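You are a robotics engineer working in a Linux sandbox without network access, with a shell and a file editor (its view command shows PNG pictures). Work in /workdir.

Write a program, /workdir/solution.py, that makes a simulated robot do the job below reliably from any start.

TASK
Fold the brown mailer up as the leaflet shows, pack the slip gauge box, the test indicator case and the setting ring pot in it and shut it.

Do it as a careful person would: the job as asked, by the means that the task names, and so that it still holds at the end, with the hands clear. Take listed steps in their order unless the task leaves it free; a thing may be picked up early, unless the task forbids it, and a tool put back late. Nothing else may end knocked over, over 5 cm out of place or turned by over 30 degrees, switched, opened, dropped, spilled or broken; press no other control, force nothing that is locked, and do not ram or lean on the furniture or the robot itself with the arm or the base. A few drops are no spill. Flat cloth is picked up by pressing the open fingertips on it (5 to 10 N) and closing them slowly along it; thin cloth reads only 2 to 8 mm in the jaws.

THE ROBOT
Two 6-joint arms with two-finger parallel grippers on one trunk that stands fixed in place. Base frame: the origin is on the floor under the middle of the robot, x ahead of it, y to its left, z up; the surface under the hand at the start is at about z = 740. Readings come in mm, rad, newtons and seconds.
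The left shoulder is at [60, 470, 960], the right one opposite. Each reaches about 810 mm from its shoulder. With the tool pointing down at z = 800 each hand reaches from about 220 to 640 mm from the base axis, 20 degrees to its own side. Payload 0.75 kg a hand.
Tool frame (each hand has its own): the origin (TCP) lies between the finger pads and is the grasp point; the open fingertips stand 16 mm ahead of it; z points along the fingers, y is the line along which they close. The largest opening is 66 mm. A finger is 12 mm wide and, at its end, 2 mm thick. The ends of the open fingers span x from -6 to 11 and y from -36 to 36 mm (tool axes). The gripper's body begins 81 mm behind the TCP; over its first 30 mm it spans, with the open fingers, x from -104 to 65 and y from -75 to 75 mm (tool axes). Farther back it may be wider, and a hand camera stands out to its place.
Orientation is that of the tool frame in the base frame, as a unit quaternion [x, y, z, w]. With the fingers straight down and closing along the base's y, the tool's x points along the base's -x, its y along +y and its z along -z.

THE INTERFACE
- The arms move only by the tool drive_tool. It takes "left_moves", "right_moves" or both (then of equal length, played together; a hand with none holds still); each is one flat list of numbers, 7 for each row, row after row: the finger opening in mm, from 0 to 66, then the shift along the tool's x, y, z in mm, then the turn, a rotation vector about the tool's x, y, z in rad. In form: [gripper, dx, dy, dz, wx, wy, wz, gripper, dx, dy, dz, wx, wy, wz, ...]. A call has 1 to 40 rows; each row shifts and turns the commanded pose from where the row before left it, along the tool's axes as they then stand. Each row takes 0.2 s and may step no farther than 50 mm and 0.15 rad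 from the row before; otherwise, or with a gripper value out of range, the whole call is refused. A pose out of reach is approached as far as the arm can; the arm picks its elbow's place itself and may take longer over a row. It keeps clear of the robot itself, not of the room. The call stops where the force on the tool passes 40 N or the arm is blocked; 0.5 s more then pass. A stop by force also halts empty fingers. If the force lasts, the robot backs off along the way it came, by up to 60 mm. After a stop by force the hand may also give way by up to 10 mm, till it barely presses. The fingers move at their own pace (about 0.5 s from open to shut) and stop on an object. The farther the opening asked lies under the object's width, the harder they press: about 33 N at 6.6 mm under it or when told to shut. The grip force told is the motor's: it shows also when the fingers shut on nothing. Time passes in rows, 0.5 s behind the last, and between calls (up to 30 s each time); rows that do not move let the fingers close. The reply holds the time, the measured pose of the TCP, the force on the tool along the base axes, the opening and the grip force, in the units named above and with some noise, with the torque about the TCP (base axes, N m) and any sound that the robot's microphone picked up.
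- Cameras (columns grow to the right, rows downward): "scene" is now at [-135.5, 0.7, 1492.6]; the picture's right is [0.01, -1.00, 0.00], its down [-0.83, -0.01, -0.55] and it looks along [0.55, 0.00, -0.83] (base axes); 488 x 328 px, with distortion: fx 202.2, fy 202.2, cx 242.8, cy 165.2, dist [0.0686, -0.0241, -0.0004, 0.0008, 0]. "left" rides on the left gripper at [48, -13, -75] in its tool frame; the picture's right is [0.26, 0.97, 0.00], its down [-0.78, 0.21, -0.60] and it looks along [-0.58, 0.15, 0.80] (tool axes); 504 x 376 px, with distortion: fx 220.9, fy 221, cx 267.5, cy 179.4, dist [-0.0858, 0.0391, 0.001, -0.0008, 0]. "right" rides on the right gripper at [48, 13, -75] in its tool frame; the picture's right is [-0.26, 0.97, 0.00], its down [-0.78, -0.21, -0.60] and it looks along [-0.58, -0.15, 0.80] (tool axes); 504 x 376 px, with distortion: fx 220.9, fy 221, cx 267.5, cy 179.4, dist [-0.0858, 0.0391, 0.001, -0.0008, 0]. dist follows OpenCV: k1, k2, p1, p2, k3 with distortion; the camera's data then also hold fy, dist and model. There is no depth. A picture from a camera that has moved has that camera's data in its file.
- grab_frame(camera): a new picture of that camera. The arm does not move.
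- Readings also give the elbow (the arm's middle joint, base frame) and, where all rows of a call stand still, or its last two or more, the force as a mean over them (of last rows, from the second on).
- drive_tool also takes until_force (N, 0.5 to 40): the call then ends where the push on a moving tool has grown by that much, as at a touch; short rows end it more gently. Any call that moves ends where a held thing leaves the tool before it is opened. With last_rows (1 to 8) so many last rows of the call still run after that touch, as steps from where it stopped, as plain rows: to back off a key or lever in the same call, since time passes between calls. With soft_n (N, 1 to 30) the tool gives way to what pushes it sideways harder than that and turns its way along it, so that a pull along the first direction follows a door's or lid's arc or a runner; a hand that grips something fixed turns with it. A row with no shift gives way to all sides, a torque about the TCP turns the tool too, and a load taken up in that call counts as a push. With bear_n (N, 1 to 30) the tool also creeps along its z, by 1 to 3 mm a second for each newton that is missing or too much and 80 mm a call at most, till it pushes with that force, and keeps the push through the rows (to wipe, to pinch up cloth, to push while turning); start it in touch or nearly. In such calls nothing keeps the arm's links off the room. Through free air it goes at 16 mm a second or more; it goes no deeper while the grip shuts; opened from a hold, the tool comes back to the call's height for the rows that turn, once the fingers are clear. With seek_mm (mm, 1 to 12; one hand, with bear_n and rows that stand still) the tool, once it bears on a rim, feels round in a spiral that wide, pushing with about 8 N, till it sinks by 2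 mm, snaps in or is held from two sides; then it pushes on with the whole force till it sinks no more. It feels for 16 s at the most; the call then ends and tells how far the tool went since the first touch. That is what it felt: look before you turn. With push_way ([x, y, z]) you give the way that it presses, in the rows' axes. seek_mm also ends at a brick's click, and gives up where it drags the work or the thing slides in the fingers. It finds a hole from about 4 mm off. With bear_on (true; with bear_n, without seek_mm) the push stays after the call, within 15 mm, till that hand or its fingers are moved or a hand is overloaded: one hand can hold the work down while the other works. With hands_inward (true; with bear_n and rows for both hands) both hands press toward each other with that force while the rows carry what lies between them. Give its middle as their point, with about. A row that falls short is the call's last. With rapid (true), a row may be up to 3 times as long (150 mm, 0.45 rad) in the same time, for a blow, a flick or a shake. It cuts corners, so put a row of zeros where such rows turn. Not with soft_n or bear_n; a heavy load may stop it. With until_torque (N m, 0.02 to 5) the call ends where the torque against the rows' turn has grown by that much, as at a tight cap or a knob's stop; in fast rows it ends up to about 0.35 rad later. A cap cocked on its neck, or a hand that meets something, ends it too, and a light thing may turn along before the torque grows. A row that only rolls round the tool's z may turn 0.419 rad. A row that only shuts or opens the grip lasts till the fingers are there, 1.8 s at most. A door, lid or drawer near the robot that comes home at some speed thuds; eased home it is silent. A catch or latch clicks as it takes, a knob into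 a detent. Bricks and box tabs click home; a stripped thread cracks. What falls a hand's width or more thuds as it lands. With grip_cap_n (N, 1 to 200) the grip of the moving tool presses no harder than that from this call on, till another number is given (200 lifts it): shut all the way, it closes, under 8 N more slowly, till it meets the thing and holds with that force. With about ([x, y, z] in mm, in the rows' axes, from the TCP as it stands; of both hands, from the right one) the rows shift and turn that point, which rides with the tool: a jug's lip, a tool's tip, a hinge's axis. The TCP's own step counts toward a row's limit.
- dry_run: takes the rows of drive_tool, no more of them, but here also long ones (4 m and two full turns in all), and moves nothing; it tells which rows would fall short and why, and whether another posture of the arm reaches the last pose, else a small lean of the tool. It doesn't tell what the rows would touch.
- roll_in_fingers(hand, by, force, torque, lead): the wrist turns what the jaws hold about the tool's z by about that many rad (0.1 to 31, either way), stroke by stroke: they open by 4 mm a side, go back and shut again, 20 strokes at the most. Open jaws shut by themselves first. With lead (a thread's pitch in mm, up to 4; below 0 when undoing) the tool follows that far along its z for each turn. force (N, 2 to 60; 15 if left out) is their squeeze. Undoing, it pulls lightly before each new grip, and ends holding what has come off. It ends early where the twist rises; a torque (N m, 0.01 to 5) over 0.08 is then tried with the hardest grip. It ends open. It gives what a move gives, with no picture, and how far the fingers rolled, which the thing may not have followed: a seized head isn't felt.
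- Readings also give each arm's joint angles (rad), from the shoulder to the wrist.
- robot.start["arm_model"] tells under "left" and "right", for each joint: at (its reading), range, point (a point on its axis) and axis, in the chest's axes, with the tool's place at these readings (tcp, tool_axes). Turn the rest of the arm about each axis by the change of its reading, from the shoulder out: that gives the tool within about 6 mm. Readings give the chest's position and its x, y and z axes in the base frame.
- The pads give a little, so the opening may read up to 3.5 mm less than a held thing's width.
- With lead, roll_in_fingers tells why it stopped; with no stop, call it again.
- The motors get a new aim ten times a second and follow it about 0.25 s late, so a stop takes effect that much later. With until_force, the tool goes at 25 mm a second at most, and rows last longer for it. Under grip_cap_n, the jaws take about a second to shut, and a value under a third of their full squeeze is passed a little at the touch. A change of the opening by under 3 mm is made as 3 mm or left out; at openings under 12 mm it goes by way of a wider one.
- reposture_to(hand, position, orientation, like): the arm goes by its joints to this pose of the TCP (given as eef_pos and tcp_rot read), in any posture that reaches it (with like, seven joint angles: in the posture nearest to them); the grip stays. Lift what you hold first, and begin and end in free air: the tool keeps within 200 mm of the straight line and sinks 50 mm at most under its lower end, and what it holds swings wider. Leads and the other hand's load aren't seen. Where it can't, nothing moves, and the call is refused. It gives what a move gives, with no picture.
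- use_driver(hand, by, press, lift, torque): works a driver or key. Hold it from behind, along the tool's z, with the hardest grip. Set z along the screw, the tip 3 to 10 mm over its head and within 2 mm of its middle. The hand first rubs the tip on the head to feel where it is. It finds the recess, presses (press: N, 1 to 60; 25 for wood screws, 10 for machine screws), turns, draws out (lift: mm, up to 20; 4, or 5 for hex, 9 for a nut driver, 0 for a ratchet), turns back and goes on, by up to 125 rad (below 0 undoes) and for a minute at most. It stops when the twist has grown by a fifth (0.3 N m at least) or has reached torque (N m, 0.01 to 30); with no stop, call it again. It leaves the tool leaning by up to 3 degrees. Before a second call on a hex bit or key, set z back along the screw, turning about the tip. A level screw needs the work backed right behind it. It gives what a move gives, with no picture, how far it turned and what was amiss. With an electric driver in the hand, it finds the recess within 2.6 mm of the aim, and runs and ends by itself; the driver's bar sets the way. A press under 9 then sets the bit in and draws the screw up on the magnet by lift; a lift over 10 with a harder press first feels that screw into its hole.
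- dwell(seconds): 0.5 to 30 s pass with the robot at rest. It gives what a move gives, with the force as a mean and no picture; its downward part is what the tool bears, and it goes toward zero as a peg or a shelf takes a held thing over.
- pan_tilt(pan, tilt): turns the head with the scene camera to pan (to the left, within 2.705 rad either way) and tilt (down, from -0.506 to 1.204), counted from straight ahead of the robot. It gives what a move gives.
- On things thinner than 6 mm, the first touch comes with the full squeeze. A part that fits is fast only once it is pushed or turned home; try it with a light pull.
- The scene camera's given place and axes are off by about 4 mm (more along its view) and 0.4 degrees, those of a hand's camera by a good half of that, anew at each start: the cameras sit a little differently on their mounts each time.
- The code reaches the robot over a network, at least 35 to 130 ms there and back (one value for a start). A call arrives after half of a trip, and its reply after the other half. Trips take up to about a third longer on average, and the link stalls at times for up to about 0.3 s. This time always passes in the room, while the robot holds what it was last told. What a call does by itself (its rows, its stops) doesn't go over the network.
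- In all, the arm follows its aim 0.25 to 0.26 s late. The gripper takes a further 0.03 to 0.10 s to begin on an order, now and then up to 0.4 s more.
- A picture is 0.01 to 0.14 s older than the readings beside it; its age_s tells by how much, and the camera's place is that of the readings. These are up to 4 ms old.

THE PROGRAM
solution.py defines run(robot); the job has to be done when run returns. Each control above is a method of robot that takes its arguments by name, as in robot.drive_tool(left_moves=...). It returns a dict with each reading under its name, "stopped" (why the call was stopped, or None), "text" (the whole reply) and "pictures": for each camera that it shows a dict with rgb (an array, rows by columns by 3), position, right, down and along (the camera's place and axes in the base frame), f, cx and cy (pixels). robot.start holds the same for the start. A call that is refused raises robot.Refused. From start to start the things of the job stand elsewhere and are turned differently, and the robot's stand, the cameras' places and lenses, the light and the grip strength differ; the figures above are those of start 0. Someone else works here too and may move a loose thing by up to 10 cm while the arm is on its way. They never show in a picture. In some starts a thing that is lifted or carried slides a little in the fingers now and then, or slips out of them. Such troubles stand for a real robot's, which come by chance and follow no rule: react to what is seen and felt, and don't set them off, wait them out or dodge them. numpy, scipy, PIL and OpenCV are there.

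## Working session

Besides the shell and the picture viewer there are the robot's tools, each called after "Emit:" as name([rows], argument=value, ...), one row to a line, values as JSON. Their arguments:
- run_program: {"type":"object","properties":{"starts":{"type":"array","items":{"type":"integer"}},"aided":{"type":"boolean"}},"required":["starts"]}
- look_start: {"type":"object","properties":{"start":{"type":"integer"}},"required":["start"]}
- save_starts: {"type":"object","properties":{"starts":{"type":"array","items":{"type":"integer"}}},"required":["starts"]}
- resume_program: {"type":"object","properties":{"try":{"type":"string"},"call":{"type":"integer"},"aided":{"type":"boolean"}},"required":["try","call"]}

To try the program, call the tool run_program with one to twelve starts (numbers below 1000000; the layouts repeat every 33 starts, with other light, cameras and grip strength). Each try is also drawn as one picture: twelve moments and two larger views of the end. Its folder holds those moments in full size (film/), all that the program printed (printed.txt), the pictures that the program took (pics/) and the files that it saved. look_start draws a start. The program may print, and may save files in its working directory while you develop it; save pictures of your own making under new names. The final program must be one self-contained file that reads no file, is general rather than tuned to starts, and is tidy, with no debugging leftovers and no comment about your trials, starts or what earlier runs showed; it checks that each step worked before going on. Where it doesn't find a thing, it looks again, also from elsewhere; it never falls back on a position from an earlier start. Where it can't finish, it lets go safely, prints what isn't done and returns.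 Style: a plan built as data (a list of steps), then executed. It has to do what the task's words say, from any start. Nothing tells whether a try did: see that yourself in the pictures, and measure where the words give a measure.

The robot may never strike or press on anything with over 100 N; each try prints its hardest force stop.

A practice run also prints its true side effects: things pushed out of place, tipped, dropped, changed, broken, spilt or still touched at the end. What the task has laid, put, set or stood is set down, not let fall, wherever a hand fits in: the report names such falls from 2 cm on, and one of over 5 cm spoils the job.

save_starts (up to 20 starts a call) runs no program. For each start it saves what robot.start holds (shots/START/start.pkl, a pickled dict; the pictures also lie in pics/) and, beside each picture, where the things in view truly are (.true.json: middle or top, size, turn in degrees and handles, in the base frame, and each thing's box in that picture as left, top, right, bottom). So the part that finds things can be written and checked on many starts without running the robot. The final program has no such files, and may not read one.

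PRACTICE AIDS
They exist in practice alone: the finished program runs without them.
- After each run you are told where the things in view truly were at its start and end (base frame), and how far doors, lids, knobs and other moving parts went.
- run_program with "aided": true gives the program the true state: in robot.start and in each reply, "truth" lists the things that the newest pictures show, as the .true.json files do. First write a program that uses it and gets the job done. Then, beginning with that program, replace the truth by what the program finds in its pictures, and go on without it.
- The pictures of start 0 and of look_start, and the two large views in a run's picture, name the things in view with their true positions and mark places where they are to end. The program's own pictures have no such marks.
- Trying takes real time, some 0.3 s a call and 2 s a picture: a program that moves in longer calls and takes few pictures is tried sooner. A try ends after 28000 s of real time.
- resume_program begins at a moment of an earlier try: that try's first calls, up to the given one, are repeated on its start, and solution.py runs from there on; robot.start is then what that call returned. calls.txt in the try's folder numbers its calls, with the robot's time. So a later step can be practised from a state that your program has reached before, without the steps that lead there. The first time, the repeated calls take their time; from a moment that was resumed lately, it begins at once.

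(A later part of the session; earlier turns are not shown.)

```bash
cd /workdir; cat src/p5_job.py src/p8_plan.py src/d_dev.py
```

```text
# ---------------------------------------------------------------------------- what the robot knows

TRAY = (260, 140, 14, 12)
TRAY_FLOOR = 4
LEAFLET_WIDTH, LEAFLET_HEIGHT = 420, 270
FINGER_HULL = vec(*((x, y, z) for xs, ys, z in (((-2, 8), (0, 2), 16), ((-22, 17), (0, 22), -32),
                                                ((-31, 21), (0, 27), -55)) for x in xs for y in ys))
MAP = bench_grid((500, 0), 900, 4)
# Each: the swing from the shoulder's line, the tool's dip and roll, and the camera's distance.
SURVEY_VIEWS = ((0, 75, 0, 340), (-40, 60, -70, 330), (0, 88, -130, 300), (40, 60, -30, 330),
                (40, 75, 70, 280), (0, 88, 130, 300), (-40, 55, 60, 330), (-60, 65, 0, 300))
LOOK_VIEWS = ((-20, 62, 0, 330), (10, 75, 0, 350), (-40, 65, 0, 300))
ARM_SPREAD = np.r_[np.radians([0.8, 0.5, 0.5, 2.3, 1.6, 2.8]), np.full(3, 1.8), np.radians(np.full(3, 0.25))]
Sighting = namedtuple('Sighting', 'arm joints round camera weights')


def viewpoint(arm, target, swing, dip, roll, distance):
    """A pose from which the hand's camera sees a point past the fingers, or None."""
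    way = target - arm.shoulder
    for less in range(0, 50, 5):
        T = aim(ZERO, np.degrees(np.arctan2(way[1], way[0])) + swing * arm.side * (1 - less / 60),
                dip - less, roll * arm.side)
        ray = T[:3, :3] @ unit(vec(-0.245, 0.06 * arm.side, 0.966))
        T = shifted(T, target - distance * ray - apply(T, arm.lens_mount[:3, 3]))
        q = arm.solve(T)
        if arm.margin(q) > 0.1 and q[2] > 0.75 and T[2, 3] > BENCH + 110 and q[4] > 0.25:
            return T
    return None


def on_map(image, points):
    cells = (points[..., :2] - MAP[0, 0, :2]) / 4
    return ndimage.map_coordinates(image, np.moveaxis(cells, -1, 0), order=1, mode='nearest')


def distance_map(taken):
    return 4 * (ndimage.distance_transform_edt(~taken) - ndimage.distance_transform_edt(taken))


def footprint(shapes):
    image = np.zeros(MAP.shape[:2], np.uint8)
    for shape in shapes:
        paint(MAP, shape, 1, image)
    return image > 0


class Job:
    """The robot with what it knows of the bench and the things on it."""

    def __init__(self, robot):
        self.rig = Rig(robot)
        self.left, self.right = self.arms = self.rig.arms
        self.angles = dict.fromkeys(CREASES, 0.0)
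        self.creased = set()            # the creases that have been worked on
        self.head_error = np.zeros(6)
        self.sightings, self.rounds = [], []
        self.leaflet = self.tray = self.tray_home = self.tray_away = self.flat_site = None
        self.clutter = self.support = None      # maps of the distance from things and from the bench's edge
        self.notes = set()              # what was felt or heard to be done
        self.attempt = 0

    @property
    def place(self):
        return place_of(self.rig.frame)

    @place.setter
    def place(self, place):
        self.rig.frame = on_bench(*place)

    def local(self, T):
        return inverse(self.rig.frame) @ T

    def frames(self, **angles):
        return folded({**self.angles, **angles})

    def mailer_distance(self, points):
        return card_distance(folded(self.angles, self.rig.frame), points)

    def leaflet_distance(self, points):
        p = apply(inverse(on_bench(*self.leaflet)), points)
        p[..., 0] -= 0.2 * np.clip(p[..., 2], 0, LEAFLET_HEIGHT)
        return norm(p - np.clip(p, (0, -LEAFLET_WIDTH / 2, 0), (200, LEAFLET_WIDTH / 2, LEAFLET_HEIGHT)))

    def depth(self, y):
        """How far ahead the leaflet's foot is at a given y."""
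        return self.leaflet[0] - (y - self.leaflet[1]) * np.tan(np.radians(self.leaflet[2]))

    def view(self, arm=None):
        """A new picture from a hand's camera, or else from the head's."""
        name = arm.name if arm else 'scene'
        picture = self.rig.call('grab_frame', camera=name)['pictures'][name]
        if not arm:
            return View(picture, moved_by(camera_of(picture), self.head_error), (2, 0.2))
        joints = arm.solve(camera_of(picture) @ inverse(arm.lens_mount), arm.q)
        joints = arm.reading() if joints is None else joints
        hand = arm.forward(joints + arm.offsets)
        view = View(picture, hand @ arm.lens_mount @ arm.mount_error, (0.8, 0.2))
        view.joints = joints
        for k in (-1, 1):
            view.hide(apply(hand, (FINGER_HULL + Y * arm.width / 2) * (1, k, 1)), 5)
        return view

    def survey(self):
        """Finds the blank, the tray, the leaflet and the free part of the bench from the head."""
        for arm in self.arms:
            arm.jump(arm.solve(aim((330, 560 * arm.side, 1020), 15 * arm.side, 85)))
        pan, tilt = ((0, 0.88), (-0.2, 0.98), (0.2, 0.8))[self.attempt % 3]
        self.rig.call('pan_tilt', pan=pan, tilt=tilt)
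        self.rig.wait(1)
        view = self.view()
        place, _ = seek_mailer(view, {}, vec(420, -150), 350, range(-180, 180, 6))
        blank = fit_rim([view], place, {}, np.r_[20, 20, 10, np.zeros(len(CREASES))], (4, 3, 2, 2))
        other = off_bench(view)
        tray, clearness = seek_block(view, other, TRAY, 0, vec(400, 150), 260, range(0, 180, 8))
        if blank.shares[0] < 0.6 or clearness < 0.5:
            raise Setback('the blank or the tray is not in sight')

        def foot(place):
            strip = vec((0, -1, 0), (1, -1, 0), (1, 1, 0), (0, 1, 0))
            return [(apply(place, strip * (60, LEAFLET_WIDTH / 2 + 25, 0) - 30 * X), -1),
                    (apply(place, strip * (30, LEAFLET_WIDTH / 2, 0)), 1)]
        bright = view.light > np.percentile(view.light, 70)
        self.leaflet, _ = view.seek(np.where(bright, other, -1), foot, vec(620, -100), 280, range(-30, 31, 2), 5)
        blue = view.sample(np.float32(view.warmth < -0.4), MAP) > 0.5
        surface = MAP[ndimage.binary_opening(blue, np.ones((3, 3)), iterations=8)]
        self.support = distance_map(~footprint([cv2.convexHull(np.float32(surface[:, :2]))[:, 0]]))
        loose = footprint([*outlines(folded({}, on_bench(*blank.place))),
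                           view.outline(apply(on_bench(*tray), block(TRAY)))])
        glare = bright & (view.warmth < 0.05)
        things = (view.sample(np.float32(other * ~glare), MAP) > 0) & (self.support > 45)
        things = ndimage.binary_opening(things & (distance_map(loose) > 16), np.ones((3, 2)))
        things |= self.leaflet_distance(MAP) == 0
        self.clutter = distance_map(np.maximum.accumulate(things))
        self.place, self.tray, self.tray_home = blank.place, tray, tray
        self.flat_site, self.tray_away = flat_site(self), tray_parking(self)
        self.rig.obstacles = [self.mailer_distance, self.leaflet_distance]

    def calibrate(self):
        """Shows the flat blank to both hands' cameras from many sides, and sets the arms right by it."""
        found = []
        for arm in self.arms:
            for option in SURVEY_VIEWS:
                T = viewpoint(arm, apply(self.rig.frame, 30 * Y), *option)
                try:
                    if T is None:
                        continue
                    arm.travel(self.local(T), 66)
                except Setback:
                    continue
                self.rig.wait(0.5)
                view = self.view(arm)
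                view.slack = np.repeat([15, 0.045], 3)
                fit = fit_rim([view], self.place, {}, np.zeros(3 + len(CREASES)), (28, 20, 14, 9, 6, 4, 3, 3))
                if fit.shares[0] > 0.55 and fit.count > 70:
                    noise = np.linalg.inv(fit.information[-6:, -6:]) / 4 + np.diag(np.repeat([0.3, 0.0014], 3) ** 2)
                    weights = np.linalg.cholesky(np.linalg.inv(noise)).T
                    found.append(Sighting(arm, view.joints, len(self.rounds), fit.cameras[0], weights))
                DEV.say('cal', arm.name, option, '%.2f' % fit.shares[0], fit.count)  #dev
            self.withdraw(arm)
        if len(found) < 7:
            raise Setback('the blank is hardly seen from the hands')
        self.sightings += found
        self.rounds.append(self.place)
        self.adjust()
        view = self.view()
        view.camera, view.slack = moved_by(view.camera, -self.head_error), np.repeat([6, 0.008], 3)
        better = fit_rim([view], self.place, {}, np.zeros(3 + len(CREASES)), (6, 4, 3, 2, 2)).cameras[0]
        self.head_error = np.r_[(better - view.camera)[:3, 3], turn_of(better @ inverse(view.camera))]

    def adjust(self):
        """Finds the joint offsets and camera mounts that agree best with all sightings."""
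        spread = np.r_[ARM_SPREAD, ARM_SPREAD, np.tile([10, 10, 1], len(self.rounds))]

        def errors(guess):
            values = guess * spread
            for arm, own in zip(self.arms, values[:24].reshape(2, 12)):
                arm.offsets, arm.mount_error = own[:6], twist(own[9:], own[6:9])
            places = self.rounds + values[24:].reshape(-1, 3)
            self.place, result = places[-1], [guess]
            for arm, joints, index, seen, weights in self.sightings:
                camera = (on_bench(*self.rounds[index]) @ inverse(on_bench(*places[index]))
                          @ arm.forward(joints + arm.offsets) @ arm.lens_mount @ arm.mount_error)
                result.append(weights @ np.r_[(camera - seen)[:3, 3], turn_of(camera @ inverse(seen))])
            return np.concatenate(result)
        plain = optimize.least_squares(errors, np.zeros(len(spread)), method='lm', max_nfev=150).x
        errors(optimize.least_squares(errors, plain, loss='soft_l1', f_scale=2, max_nfev=6).x)
        DEV.say('adjust', 'n %d rms %.2f' % (len(self.sightings), errors(plain)[len(spread):].std()), *(np.degrees(a.offsets) for a in self.arms), self.place - place_of(DEV.place()), loud=True)  #dev

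    def withdraw(self, arm, variant=0):
        """Takes a hand to where its camera sees the mailer from its own side."""
        target = apply(self.rig.frame, (0, 20, 30))
        poses = (viewpoint(arm, point, *option) for option in LOOK_VIEWS[variant:] + LOOK_VIEWS[:variant]
                 for point in (target, (target + vec(400, 100 * arm.side, 770)) / 2))
        T = next((T for T in poses if T is not None and T[1, 3] * arm.side > -130),
                 aim((330, 250 * arm.side, 1000), -40 * arm.side, 70))
        arm.travel(self.local(T), 66)
        if arm.adrift:
            arm.jump(arm.q + arm.offsets)

    def stand_aside(self, arm):
        arm.travel(self.local(aim((330, 560 * arm.side, 1020), 15 * arm.side, 85)), 66)

    def look(self, creases=()):
        """Finds the mailer's place and crease angles anew; the given creases may be at any angle."""
        self.creased.update(creases)
        for variant in range(len(LOOK_VIEWS)):
            for arm in sorted(self.arms, key=lambda arm: -(self.rig.frame @ arm.goal)[2, 3]):
                self.withdraw(arm, variant)
            self.rig.wait(0.5)
            views = [self.view(), *map(self.view, self.arms)]
            if self.track(views, creases):
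                return views
        raise Setback('the mailer cannot be made out')

    def track(self, views, creases):
        DEV.before(self, views, creases, 'look')  #dev
        spread = np.r_[10, 10, 3, [5 if name in self.creased else 0.3 for name in CREASES]]
        fit = fit_rim(views, self.place, self.angles, spread, (12, 8, 5, 3, 3))
        self.place = fit.place
        DEV.after(self, fit)  #dev
        return True

    def glance(self, arm, **angles):
        """Makes sure from close by that the mailer still lies where it did."""
        view = self.view(arm)
        DEV.glance(self, view, angles)  #dev


# ---------------------------------------------------------------------------------------- the plan

# What is done, how it is told that it is done, the creases that it may turn, the steps that must
# still hold when it is tried, and how often it may be tried.
Step = namedtuple('Step', 'title act done creases needs tries', defaults=((), (), 4))


def named(side, *parts):
    return [f'{SIDES[side]} {part}' for part in parts]


def placing(title, site):
    return Step(title, lambda job: carry(job, site), lambda job: near(job.place, site(job), 45, 10), ['front'])


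FOR_WALLS = placing('turn the box to face the robot', wall_site)
FOR_PACKING = Step('bring the box to the middle', lambda job: carry(job, packing_site),
                   lambda job: near(job.place, packing_site(job), 16, 5) or job.angles['lid'] > 25)
FLAT = Step('slide the blank between the hands', drag_blank,
            lambda job: near(job.place, job.flat_site, 14, 5), tries=8)


def ears(s):
    creases = named(s, 'front ear', 'back ear')
    return Step(f'fold the {SIDES[s]} ears in', lambda job: fold_ears(job, s),
                lambda job: min(job.angles[name] for name in creases) > 78, ['front', 'back', *creases], [FOR_WALLS])


def wall(s):
    return Step(f'roll the {SIDES[s]} wall and lock it', lambda job: roll_wall(job, s),
                lambda job: f'{SIDES[s]} wall' in job.notes,
                ['front', 'back', *named(s, 'outer', 'top', 'inner')], [FOR_WALLS, ears(s)], 1)


def packing(item):
    return Step(f'pack the {item.name}', lambda job: pack(job, item), lambda job: item.name in job.notes,
                needs=[FOR_PACKING])


LID_PARTS = ['lid', 'tuck', 'left wing', 'right wing']
WINGS = Step('fold the wings in and lower the lid', fold_wings,
             lambda job: job.angles['lid'] > 30 and min(job.angles['left wing'], job.angles['right wing']) > 76,
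             LID_PARTS, [FOR_PACKING], 2)
PLAN = [
    Step('find the things', Job.survey, lambda job: job.tray is not None),
    Step('get to know the arms', Job.calibrate, lambda job: len(job.rounds) > 0),
    Step('slide the tray aside', park_tray,
         lambda job: near(job.tray, job.tray_away, 20, 20)),
    FLAT,
    Step('get to know the arms at the site', Job.calibrate, lambda job: len(job.rounds) > 1),
    Step('break the front and back creases', open_up,
         lambda job: job.angles['front'] > 28 and job.angles['back'] > 14, ['front', 'back', 'lid'], tries=3),
    Step('stand the back wall up', raise_back, lambda job: job.angles['back'] > 80, ['back', 'lid'], tries=2),
    FOR_WALLS,
    ears(-1),
    ears(1),
    wall(1),
    wall(-1),
    FOR_PACKING,
    *map(packing, ITEMS),
    Step('crease the tuck flap', fold_tuck, lambda job: job.angles['tuck'] > 38, ['lid', 'tuck'], [FOR_PACKING]),
    WINGS,
    Step('shut the lid', shut_lid, lambda job: job.angles['lid'] > 84, LID_PARTS, [FOR_PACKING, WINGS]),
    Step("clear the tray's place", push_box, lambda job: in_trays_way(job) < 5),
    Step('slide the tray back', return_tray, lambda job: near(job.tray, job.tray_home, 20, 10)),
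]


class Unfinished(Exception):
    """A step has failed as often as it may."""


def back_off(job):
    """Takes the load off both hands, opens them a little and draws them back."""
    for arm in job.arms:
        try:
            arm.rest()
            arm.move(arm.goal, grip=min(66, arm.width + 14 * (arm.width > 0.7)), settle=3)
            way = unit(np.maximum(-arm.goal[:3, 2], (-1, -1, 0.3)))
            if apply(arm.goal, TIP)[2] < 170:
                arm.move(shifted(arm.goal, 60 * way), step=15)
        except Setback as setback:
            print(f'backing off: {setback}')


def carry_out(job, step):
    for attempt in range(step.tries):
        if step.done(job):
            return
        for needed in step.needs:
            carry_out(job, needed)
        DEV.begin(job, step, attempt)  #dev
        job.attempt = attempt
        try:
            step.act(job)
        except Setback as setback:
            print(f'{step.title}: {setback}')
            DEV.trouble(job)  #dev
            back_off(job)
        if job.rounds:
            job.look(step.creases)
    if not step.done(job):
        raise Unfinished(step.title)


def run(robot):
    job = Job(robot)
    for index, step in enumerate(PLAN):
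        if DEV.skip(job, index): continue  #dev
        try:
            carry_out(job, step)
        except (Setback, Unfinished) as trouble:
            back_off(job)
            print(f'Stopped ({trouble}). Not done: ' + '; '.join(step.title for step in PLAN[index:]))
            return
    print('The mailer is folded, packed and shut.')


import pickle, time, traceback, base64, zlib
np.set_printoptions(precision=1, suppress=True, linewidth=200)
TRUE = {'front': 'front wall', 'back': 'back wall', 'lid': 'lid', 'tuck': 'tuck flap'}
for _s in ('left', 'right'):
    TRUE.update({f'{_s} {a}': f'{_s} {b}' for a, b in (('front ear', 'front ear'), ('back ear', 'back ear'), ('wing', 'lid wing'), ('outer', 'outer wall'), ('top', 'wall top'), ('inner', 'inner wall'))})
SHORT = {k: ''.join(w[0] for w in k.split()) if ' ' in k else k[0].upper() for k in TRUE}


class Dev:
    def __init__(s):
        s.n = 0; s.log = []; s.pics = []; s.truth = {}; s.fresh = []; s.t0 = time.time(); s.snaps = []; s.stamp = {}; s.lines = []; s.looks = []; s.bias = np.zeros(3); s.index = 0; s.items = []

    def note(s, r):
        if r.get('truth'):
            s.fresh = [t['name'].replace('brown mailer ', '') for t in r['truth']]
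            for n, t in zip(s.fresh, r['truth']): s.truth[n] = t; s.stamp[n] = s.n

    def say(s, *a, loud=False):
        s.lines.append((loud, f'{s.n} ' + ' '.join(map(str, a))))

    def called(s, rig, name, k, r):
        s.n += 1; s.note(r); s.rig = rig
        s.log.append((s.n, name, k, {a: b for a, b in r.items() if a != 'pictures'}, time.time() - s.t0, time.process_time()))
        if name == 'grab_frame' and 'pictures' in r:
            s.pics.append(dict(r['pictures'][k['camera']], cam=k['camera'], n=s.n, tag=s.tag, truth=dict(s.truth), fresh=list(s.fresh), stamp=dict(s.stamp)))
    tag = ''

    def place(s):
        t = s.truth.get('brown mailer'); return on_bench(*t['centre'][:2], t['yaw']) if t else s.rig.frame

    def angles(s, fresh=False):
        return {k: s.truth[n]['now'] for k, n in TRUE.items() if n in s.truth and (not fresh or n in s.fresh)}

    def st(s, tag, arm, tip=TIP):
        B = arm.rig.frame; P = inverse(B) @ on_bench(*place_of(s.place()) + s.bias); snd = [l for l in arm.rig.reply['text'].split('\n') if 'heard' in l]
        F = B[:3, :3].T @ vec(*arm.rig.reply[arm.name + '_wrist_force']); f = lambda v: ','.join('%.0f' % x for x in v)
        s.say(f" {tag} {arm.name[0]} {f(apply(arm.at, tip))} e{f(apply(arm.at, tip) - apply(arm.goal, tip))} F{f(F)} g{arm.width} box{f(place_of(P))} t{s.truth.get('brown mailer', {}).get('tilt')}", s.brief(s.angles(True)), *snd)

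    def brief(s, A): return ' '.join(f'{SHORT[k]}={v:.0f}' for k, v in A.items() if abs(v) > 1.5)

    def state(s, job):
        d = {k: v for k, v in vars(job).items() if k not in ('rig', 'left', 'right', 'arms', 'sightings', 'clutter', 'support')}
        return pickle.dumps(dict(job=d, frame=job.rig.frame, bias=s.bias, index=s.index, n=s.n, truth=s.truth,
            maps=[None if m is None else zlib.compress(np.packbits(m <= 0).tobytes()) for m in (job.clutter, job.support)],
            arms=[{k: v for k, v in vars(a).items() if k != 'rig'} for a in job.arms]))

    def restore(s, job, blob):
        d = pickle.loads(blob); vars(job).update(d['job']); job.rig.frame = d['frame']; s.bias = d['bias']; s.index = d['index']; s.n = d['n']; s.truth = dict(d['truth'], **s.truth)
        for a, v in zip(job.arms, d['arms']): vars(a).update(v)
        job.clutter, job.support = (distance_map(np.unpackbits(np.frombuffer(zlib.decompress(m), np.uint8))[:MAP.shape[0] * MAP.shape[1]].reshape(MAP.shape[:2]) > 0) for m in d['maps'])
        job.rig.obstacles = [job.mailer_distance, job.leaflet_distance]

    def begin(s, job, step, attempt):
        s.tag = step.title[:22]; s.say('==', step.title, attempt or '', 't=%.0f' % job.rig.reply['time_s'], loud=True); s.snaps.append((s.n, step.title, s.state(job)))

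    def skip(s, job, index):
        if index == 0:
            s.note(job.rig.robot.start); s.rig = job.rig
            if RESUME: s.restore(job, zlib.decompress(base64.b64decode(RESUME)))
        if index < s.index or index >= STOP: return True
        s.index = index

    def trouble(s, job):
        for a in job.arms: s.st('trouble', a)
        job.view(); job.view(job.left); job.view(job.right)

    def record(s, job, views, creases, kind):
        s.looks.append(dict(kind=kind, n=s.n, tag=s.tag, pics=list(range(len(s.pics) - len(views), len(s.pics))), cameras=[v.camera for v in views], slack=[v.slack for v in views],
            known=[zlib.compress(np.packbits(v.known > 0).tobytes()) for v in views], place=job.place, angles=dict(job.angles), creases=list(creases), creased=set(job.creased), notes=set(job.notes),
            true=(place_of(s.place()) + s.bias, s.angles()), truth=dict(s.truth), stamp=dict(s.stamp)))

    def before(s, job, views, creases, kind):
        if not job.creased and len(s.looks) == 0 and not RESUME: s.bias = job.place - place_of(s.place())
        s.record(job, views, creases, kind)
        if kind == 'look' and CHEAT: job.place = place_of(s.place()) + s.bias; job.angles.update(s.angles())

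    def after(s, job, fit):
        T = s.angles(); e = job.place - place_of(s.place()) - s.bias; e[2] = wrap(e[2])
        s.say('look', job.place, 'err', e, np.round(fit.shares, 2) * 100, s.brief(T), '| err', ' '.join(f'{SHORT[k]}={fit.angles[k] - v:.0f}' for k, v in T.items() if abs(fit.angles[k] - v) > 3), loud=True)

    def glance(s, job, view, angles):
        s.record(job, [view], [], 'glance')

    def save(s):
        pickle.dump(dict(log=s.log, pics=s.pics, snaps=s.snaps, lines=s.lines, looks=s.looks, items=s.items), open('log.pkl', 'wb'))


DEV = Dev(); RESUME = None; STOP = 99; CHEAT = True
_print = print


def print(*a):
    DEV.say('!!', *a, loud=True)


_run = run


def run(robot):
    try: _run(robot)
    except Exception: DEV.say(traceback.format_exc(), loud=True)
    finally:
        DEV.say('real %.0f s, cpu %.0f s, pics %d' % (time.time() - DEV.t0, time.process_time(), len(DEV.pics)), loud=True); DEV.save()
```

```bash
cd /workdir; cat src/p6_fold.py
```

```text
# ------------------------------------------------------------------------- making room on the bench

def near(place, other, distance, turn):
    return norm((place - other)[:2]) < distance and abs(wrap(place[2] - other[2])) < turn


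def slide_path(clearance, points, start, goal):
    """Places along which a flat thing can be slid to a goal with the most room round it."""
    goal = vec(*goal[:2], start[2] + wrap(goal[2] - start[2]))

    def cost(path):
        places = np.vstack([np.linspace(a, b, 7)[1:] for a, b in zip(path, path[1:])])
        room = on_map(clearance, vec(*(apply(on_bench(*place), points) for place in places))).min(1)
        return (np.maximum(30 - room, 0) ** 2).sum() + norm(np.diff(path, axis=0)).sum()
    middles = (vec(x, y, yaw) for yaw in (start[2], goal[2])
               for x in np.linspace(min(start[0], goal[0]) - 40, max(start[0], goal[0]), 6)
               for y in np.linspace(start[1], goal[1], 5))
    return min(([start, middle, goal] for middle in middles), key=cost)


def tray_parking(job):
    """The place at the bench's front left where the tray is least in the way."""
    yaw, rim = 90 * round(job.tray[2] / 90), block(TRAY)

    def cost(place):
        points = apply(on_bench(*place), rim)
        lacks = (25 - on_map(job.clutter, points), -45 - on_map(job.support, points),
                 38 - on_map(job.support, 0.25 * points[:, :2] + 0.75 * place[:2]), 190 - points[:, 0])
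        return (4 * np.maximum(lacks, 0).max(1).sum() + max(0, 290 - points[:, 1].min())
                + 0.1 * place[1] + 0.3 * abs(place[0] - 390))
    return min((vec(x, y, yaw) for x in range(290, 440, 5) for y in range(240, 460, 5)), key=cost)


def find_tray(job, view, distance):
    free = on_map(np.minimum(job.support, job.clutter), view.ground()) > 0
    place, clearness = seek_block(view, off_bench(view) * free, TRAY, 0, job.tray, distance,
                                  job.tray[2] + np.arange(-40, 41, 5))
    DEV.say('tray', place, '%.2f' % clearness, DEV.truth.get('outgoing tray', {}).get('centre'), loud=True)  #dev
    if clearness < 0.4:
        raise Setback('the tray is not in sight')
    job.tray = place


def slide_tray(job, goal):
    """Drags the tray by its rim."""
    arm = job.left
    mailer = distance_map(footprint(outlines(folded(job.angles, job.rig.frame))))
    path = slide_path(np.minimum(job.clutter, mailer + 20), block(TRAY), job.tray, goal)

    def grip(place, height, edge, facing):
        T = tool(vec(0, edge * (TRAY[1] / 2 - 1.5), height), -UP, facing * X)
        return job.local(on_bench(*place) @ T)

    def ease(choice):
        poses = [job.rig.frame @ grip(place, height, *choice) for place in path for height in (5, 60)]
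        joints = [arm.solve(T) for T in poses]
        if min(map(arm.margin, joints)) < 0.05 or np.abs(np.diff(joints, axis=0)).max() > 2.5:
            return -np.inf
        return min(job.rig.room(arm.balls(q, 30)[8:], vec((0, 0, 0, 0))) for q in joints)
    choice = max(itertools.product((-1, 1), repeat=2), key=ease)
    arm.travel(grip(job.tray, 50, *choice), 28)
    job.view(arm)  #dev
    arm.move(grip(job.tray, 18, *choice))
    arm.learn()
    arm.move(grip(job.tray, 5.5, *choice), step=8)
    width = arm.set_grip(0)
    DEV.st('rim', arm)  #dev
    if not 0.5 < width < 8:
        raise Setback("the tray's rim is not between the fingers")
    arm.move(*(grip(place, 5.5, *choice) for a, b in zip(path, path[1:]) for place in np.linspace(a, b, 4)[1:]),
             step=15, turn=0.06)
    job.tray = path[-1]
    DEV.st('slid', arm)  #dev
    arm.set_grip(20)
    arm.move(grip(job.tray, 80, *choice))


def look_at_tray(job):
    job.stand_aside(job.left)
    find_tray(job, job.view(), 200)


def park_tray(job):
    look_at_tray(job)
    slide_tray(job, job.tray_away)
    look_at_tray(job)


def flat_site(job):
    """Where the flat blank lies best for both hands, clear of the stand and the leaflet."""
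    def cost(place):
        points = apply(on_bench(*place), np.vstack([RIM_POINTS[::3], (-85, 335, 0), (-45, 400, 0)]))
        lacks = (45 - on_map(job.clutter, points), 190 - points[:, 0])
        return (np.maximum(lacks, 0).max(1) ** 2).sum() / 8 + norm((place - (408, -42, -152)) * (0.5, 1, 2))
    options = itertools.product(range(384, 409, 4), range(-54, -23, 6), range(-164, -145, 3))
    return min(map(np.array, options), key=cost).astype(float)


def drag_poses(job, arm, point, places):
    """The poses of a fingertip that stays on one point of the blank, or None if it cannot."""
    spots = [apply(on_bench(*place), point) for place in places]
    for dip, swing in ((62, -30), (62, -10), (75, -20), (50, -30), (42, -25)):
        way = spots[len(spots) // 2] - arm.shoulder
        poses = [aim(spot, np.degrees(np.arctan2(way[1], way[0])) + swing * arm.side, dip) for spot in spots]
        joints = [arm.solve(T) for T in (shifted(poses[0], 50 * UP), *poses, shifted(poses[-1], 50 * UP))]
        if min(map(arm.margin, joints)) > 0.15 and np.abs(np.diff(joints, axis=0)).max() < 0.7:
            if job.rig.room(vec(*(arm.balls(q, 0)[8:] for q in joints)), vec((0, 0, 0, 0))).min() > 8:
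                return [job.local(T) for T in poses]
    return None


def drag_blank(job):
    """Slides and turns the flat blank a stretch toward its site, under two fingertips."""
    rim = RIM_POINTS[::4]
    tray = distance_map(footprint([apply(on_bench(*job.tray), block(TRAY)[:16])]))
    start, middle, goal = slide_path(np.minimum(job.clutter, tray), rim, job.place, job.flat_site)
    goal = goal + np.clip((goal - start) / 3, (-10, -10, -6), (10, 10, 6))
    stretch = np.vstack([np.linspace(start, middle, 5)[:-1], np.linspace(middle, goal, 7)])
    points = [vec(x, y, CARD) for x, y in ((0, 240), (0, -80), (0, 160), (0, 0))]
    points += [vec(s * x, y, CARD) for s in SIDES for x, y in ((185, 0), (130, 0), (115, -80), (115, 80), (100, 175))]
    for count in range(len(stretch), 1, -1):
        places = stretch[:count]
        left, right = ([poses for point in points if (poses := drag_poses(job, arm, point, places))]
                       for arm in job.arms)

        def gap(pair):
            return min((job.rig.frame @ a - job.rig.frame @ b)[1, 3] for a, b in zip(*pair))
        pair = max(itertools.product(left, right), key=gap, default=None)
        if pair and gap(pair) > 170:
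            paths = dict(zip(job.arms, pair))
            break
    else:
        places = np.linspace(start, vec(*goal[:2], start[2]), 7)[:4]
        paths = next(({arm: poses} for arm in job.arms if (poses := drag_poses(job, arm, points[3] + 50 * Y, places))), None)
        if paths is None:
            raise Setback('the blank is out of reach')
    for arm, poses in paths.items():
        arm.travel(shifted(poses[0], 50 * UP), 0)
    job.glance(job.right)
    force = 8
    job.rig.move({arm: [shifted(poses[0], 8 * UP)] for arm, poses in paths.items()})
    job.rig.move({arm: [poses[0], Way(poses[0], -force * UP)] for arm, poses in paths.items()}, step=4)
    job.rig.move({arm: [Way(b, force * (0.45 * unit((b - a)[:3, 3] + 1e-3 * UP) - UP))
                        for a, b in zip(poses, poses[1:])] + [Way(poses[-1], -force * UP)]
                  for arm, poses in paths.items()}, step=12)
    DEV.st('dragged', job.right)  #dev
    job.rig.move({arm: [poses[-1], shifted(poses[-1], 50 * UP)] for arm, poses in paths.items()})
    job.place = places[-1]


# ------------------------------------------------------------------------------ folding up the box

SETTING_TIME = 8


def press(arm, T, force):
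    """Sets the fingertips down at a pose and bears on them."""
    arm.move(shifted(T, 8 * UP))
    arm.move(T, Way(T, -force * UP), step=4)


def lift_off(arm, height=60):
    arm.move(arm.goal, shifted(arm.goal, height * UP))


def pinch(arm, what):
    if not 0.7 < arm.set_grip(0) < 4.5:
        raise Setback(f'{what} is not between the fingers')


def lift_front_edge(arm):
    """Lifts the blank's front edge by the friction of one fingertip, till the back crease gives."""
    hinge, radius, grip, top = vec(24, 56.5, 0), 166, 30, 72

    def edge(angle, r, lift=0):
        T = aim(ZERO, 90, ramp(angle, (8, top), (85, 64)), -90)
        return with_finger(T, -Y, grip, hinge + r * heading(270, -angle) + lift * UP)

    def force(angle):
        return (-ramp(angle, (25, 60), (10, 6)) * heading(270, -angle)
                + ramp(angle, (0, 15, 25), (0, 2.3, 1.8)) * heading(270, -angle - 90))
    arm.move(edge(0, radius + 9, 20), edge(0, radius + 5, 5), grip=grip, step=25)
    arm.learn()
    arm.move(edge(0, radius + 4), Way(edge(0, radius + 4), -3 * UP), Way(edge(0, radius), force(0) - 4 * UP),
             step=3)
    DEV.st('edge', arm, finger(edge(0, 0), -Y, grip))  #dev
    hinge = hinge + (arm.at - edge(0, radius))[:3, 3]
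    arm.move(*(Way(edge(a, radius - a / top), force(a)) for a in np.r_[0, 2, np.linspace(6.5, top, 11)]), step=40)
    DEV.st('top', arm, finger(edge(0, 0), -Y, grip))  #dev
    arm.move(*(Way(edge(a, radius + 0.3 * max(0, 32 - a)), force(a) * soft(a, 32, 52))
               for a in np.linspace(top - 6, 22, 8)), edge(22, radius + 25))


def open_up(job):
    """Breaks the back and front creases, so that fingers can get behind those walls."""
    arm, holder = job.left, job.right
    hold = aim((10, 85, CARD), 240, 48)

    def seesaw(back, front):
        frames = folded({'back': back, 'front': front})
        return {name: inverse(frames['back']) @ frame for name, frame in frames.items()}

    def front_grip(back, slope, r=23):
        return seesaw(back, slope - back)['front'] @ aim((45 - (r - 23) * 0.47, -56.5 - r, 1.5), 65, 0, -90)

    def raised():
        views = [job.view(), job.view(arm)]
        DEV.before(job, views, ['back'], 'seesaw')  #dev
        scores = {a: cover(views, {n: job.rig.frame @ T for n, T in seesaw(a, job.angles['front']).items()})
                  for a in range(0, 60, 2)}
        DEV.say('seesaw', max(scores, key=scores.get), DEV.angles().get('back'), loud=True)  #dev
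        return DEV.angles()['back']  #dev
        return max(scores, key=scores.get)
    holder.travel(shifted(hold, 70 * UP), 0)
    arm.travel(aim((24, -150, 110), 90, 85, -90), 30)
    job.glance(arm)
    press(holder, hold, 20)
    DEV.st('hold', holder)  #dev
    if job.angles['back'] < 14:
        lift_front_edge(arm)
    back = raised()
    if back < 12:
        raise Setback('the front edge has slipped off the finger')
    slope = max(back + max(8, job.angles['front']), 32)
    arm.move(front_grip(back, slope, 75), front_grip(back, slope), grip=36)
    pinch(arm, 'the front wall')
    DEV.st('pinch', arm)  #dev
    lift_off(holder, 50)
    holder.move(aim((120, 130, 150), 240, 48))
    arm.move(*(front_grip(back * share, max(slope, s)) for share, s in ((0.7, 40), (0.3, 50), (0, 60), (0, 75), (0, 90))))
    DEV.st('bent', arm)  #dev
    arm.move(front_grip(0, 70), front_grip(0, 50))
    arm.set_grip(25)
    arm.move(front_grip(0, 50, 100))
    job.angles.update(back=back, front=48)


def raise_back(job):
    """Folds the back wall far over the base, so that it springs back to upright."""
    arm, holder = job.right, job.left
    start, top = job.angles['back'], 157
    hold = aim((-165, -15, CARD), -73 - job.place[2], 45, -45)

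    def push(angle, r=None, gap=0, moment=None):
        r = r or ramp(angle, (30, 80, 115, 135), (195, 100, 50, 45))
        moment = ramp(angle, (134, 142, 152, 160), (170, 400, 600, 620)) if moment is None else moment
        frame = folded({'back': angle})['back']
        return Way(aim(apply(frame, (-65, 56.5 + r, -gap)), 235, ramp(angle, (85, 150), (20, 60))),
                   frame[:3, 2] * moment / r * soft(angle, start, start + 40))
    holder.travel(shifted(hold, 47 * UP), 0)
    if start < 40:
        under = max(40, 182 * np.tan(np.radians(start)) - 22)
        arm.travel(aim((-40, 290, under), 235, 20), 0)
        approach = aim((-65, 238, under + 4), 235, 20)
    else:
        arm.travel(push(start, gap=40).pose, 0)
        approach = push(start, gap=10).pose
    job.glance(holder)
    press(holder, hold, 22)
    DEV.st('hold', holder)  #dev
    arm.move(approach)
    DEV.st('under', arm)  #dev
    arm.move(*(push(a) for a in range(30, 131, 10) if a > start))
    DEV.st('130', arm)  #dev
    arm.move(*(push(a) for a in (137, 142, 147, 152, top)))
    DEV.st('top', arm)  #dev
    job.rig.wait(SETTING_TIME)
    DEV.st('held', arm)  #dev
    arm.move(*(push(a, 45, 0, 170 * (a - 90) / 60) for a in range(150, 89, -15)), push(78, 45, 15, 0),
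             aim((10, 170, 90), 235, 35))
    lift_off(holder, 50)
    job.angles['back'] = 88


def front_grip(arm, angle, r=15, out=0):
    """A hand over the front wall, on its own side."""
    s, lean = arm.side, 12
    point = vec(s * (-52 - (r - 12) * np.tan(np.radians(lean))), -56.5 - r, CARD / 2 - out)
    return folded({'front': angle})['front'] @ tool(point, vec(s * sin(lean), cos(lean), 0), s * X)


def take_front(job, arm, site):
    """Pinches the front wall, stands it upright and slides the box to a site; gives the hand's pose."""
    slopes = [a for a in (80, 85, 89) if a > job.angles['front'] - 3] or [89]
    angle = next((a for a in slopes if arm.can(front_grip(arm, a, 72), front_grip(arm, a))), 80)
    out = 34 * sin(max(0, angle - job.angles['front']))
    arm.travel(front_grip(arm, angle, 72, out), 32 + 1.3 * out)
    job.glance(arm)
    arm.move(front_grip(arm, angle, 14, out))
    pinch(arm, 'the front wall')
    DEV.st('front', arm)  #dev
    start, goal = job.rig.frame, on_bench(*site)
    shares = np.linspace(0, 1, 2 + int(norm(job.place - site) / 12))
    arm.move(*(job.local(between(start, goal, share)) @ shifted(front_grip(arm, angle), UP) for share in shares))
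    job.rig.frame = goal
    hold = front_grip(arm, 90 + out / 8)
    arm.move(hold)
    arm.learn(0.7)
    arm.move(hold, settle=1)
    job.angles['front'] = 89
    job.glance(arm)
    DEV.st('carried', arm)  #dev
    return arm.goal


def leave_front(job, arm):
    """Lets the front wall spring back as far as it will, and draws the hand off."""
    arm.move(arm.goal)
    if job.notes & {'left wall', 'right wall'}:
        arm.set_grip(24)
    else:
        arm.move(front_grip(arm, 80, 15, 8))
        arm.set_grip(48)
        job.angles['front'] = 52
        job.rig.frame = job.rig.frame @ pose(None, 10 * Y)
    arm.move(shifted(arm.goal, -58 * arm.goal[:3, 2]))


def wall_site(job):
    return vec(ramp(job.depth(-300), (600, 640), (385, 405)), -85, -90)


def packing_site(job):
    return vec(394, -15, -90)


def carry(job, site):
    """Slides the box to a site by its front wall."""
    arm = job.left if apply(job.rig.frame, -56 * Y)[1] > -170 else job.right
    take_front(job, arm, site(job))
    leave_front(job, arm)


def fold_ears(job, s):
    """Sweeps one side's ears far in, while the other hand holds the front wall upright."""
    arm = job.arms[s > 0]
    hold = take_front(job, arm.other, wall_site(job))
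    arm.other.move(Way(hold, -12 * UP), step=6)
    for wall, end, azimuth in (('front', -1, 180), ('back', 1, 165)):
        if job.angles[f'{SIDES[s]} {wall} ear'] > 82:
            continue

        def at(x, y, z):
            return aim(vec(x, end * y, z), azimuth, 42, 90, side=s)

        def push(angle, moment, gap=0):
            frame = job.frames(**{f'right {wall} ear': angle})[f'right {wall} ear']
            T = aim(apply(frame, (138, end * 74.5, -2 - gap)), azimuth, 42, 90, side=s)
            return Way(T, vec(s, 1, 1) * frame[:3, 2] * moment / 43)
        arm.travel(at(150, 105, 45), 0)
        arm.move(at(128, 100, 19), at(128, 85, 19))
        arm.move(*(push(a, 70 * soft(a, 0, 15)) for a in (*range(0, 136, 15), 145)))
        DEV.st('ear', arm)  #dev
        job.rig.wait(SETTING_TIME)
        arm.move(*(push(a, a - 80) for a in (130, 110, 95, 80)), push(70, 0, 30))
        DEV.st('rest', arm)  #dev
        job.angles[f'{SIDES[s]} {wall} ear'] = 90
    leave_front(job, arm.other)


def square_back(job, arm):
    """Nudges the back wall upright; the creases' friction keeps it so."""
    def push(angle, gap, force=0):
        frame = folded({'back': angle})['back']
        return Way(aim(apply(frame, (70, 100, -gap)), 200, 42, side=-arm.side), force * frame[:3, 2])
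    arm.travel(push(job.angles['back'], 25).pose, 0)
    arm.move(push(job.angles['back'], 4), push(92, 2, 1), step=5, settle=2)
    DEV.st('square', arm)  #dev
    arm.move(push(90, 25))
    job.angles['back'] = 89


def roll_wall(job, s):
    """Rolls a side wall over the ears and squeezes it till its tabs click into the base."""
    arm, side = job.arms[s > 0], SIDES[s]

    def hand(x, z, lean, tilt, grip, force=(0, 0), outer=False):
        T = twist(np.radians(lean * s) * Y) @ aim(ZERO, 90, 90 - tilt)
        return Way(with_finger(T, (s if outer else -s) * X, grip, vec(s * x, 0, z)),
                   vec(s * force[0], 0, force[1]), grip)

    def push(stand, roll, r, lean, tilt, grip, moments=(0, 0)):
        """The inner finger on the inner wall; the moments are about the foot and the top of the wall."""
        frames = folded({'right outer': stand, 'right top': roll / 2, 'right inner': roll / 2})
        x, _, z = apply(frames['right inner'], (158.2 + r, 0, 0))
        top = apply(frames['right top'], (154.7, 0, CARD / 2))
        if roll >= 60:
            force = np.linalg.solve([[-z, x - 98.3], [top[2] - z, x - top[0]]], moments)
        else:
            force = frames['right inner'][::2, 2] * moments[1] / (r + 4)
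        return hand(x, z, lean, tilt, grip, force)

    def squeeze(lean, width, z=9):
        return hand(96.3 + 45 * np.tan(np.radians(max(0, -lean))), z, lean, 25, width, outer=True)
    hold = take_front(job, arm.other, wall_site(job))
    if job.angles['back'] < 86:
        arm.other.move(Way(hold, -12 * UP), step=6)
        square_back(job, arm)
        arm.other.move(hold)
    arm.travel(push(14, 0, 90, 45, 0, 0).pose, 0)
    arm.other.move(hinged(-208 * s * X, -s * Y, 5) @ hold)
    DEV.st('tilt', arm.other)  #dev
    job.view(arm)  #dev
    arm.move(push(4, 0, 65, 45, 0, 0), push(4, 0, 36, 45, 0, 0))
    arm.other.move(hold, Way(hold, -12 * UP), step=6)
    DEV.st('under', arm)  #dev
    arm.move(*(push(a, 30 * soft(a, 10, 40), 36, ramp(a, (10, 90), (45, 15)), 0, 40 * soft(a, 40, 90),
                    (100, 120 * soft(a, 10, 40))) for a in range(15, 86, 10)))
    DEV.st('stood', arm)  #dev
    arm.move(*(push(90, a, ramp(a, (90, 135), (36, 30)), ramp(a, (30, 135), (15, 0)), 25 * soft(a, 30, 85),
                    ramp(a, (30, 90), (40, 56)), (100, 90)) for a in (40, 50, 60, 75, 90, 105, 120, 135)), step=10)
    DEV.st('rolled', arm)  #dev
    job.view(arm.other)  #dev
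    arm.move(squeeze(0, 44, 22), squeeze(0, 36, 12), squeeze(0, 32), settle=2)
    DEV.st('low', arm)  #dev
    clicks = job.rig.clicks
    arm.move(squeeze(0, 26).pose, grip=0, settle=5)
    for lean in (-6, 6, -6, 6, -9, 9, -9, 9):
        DEV.st('rock', arm)  #dev
        arm.move(squeeze(lean, arm.width).pose, settle=2)
        if job.rig.clicks >= clicks + 2:
            break
    arm.move(squeeze(0, arm.width).pose)
    DEV.st('rock', arm)  #dev
    if job.rig.clicks > clicks and arm.width < 12:
        job.notes.add(f'{side} wall')
    job.angles.update({f'{side} {part}': 90 for part in ('outer', 'top', 'inner')})
    arm.move(hand(80, 16, 0, 25, 30), settle=3)
    arm.move(shifted(arm.goal, vec(0, -25, 74)))
    leave_front(job, arm.other)
```

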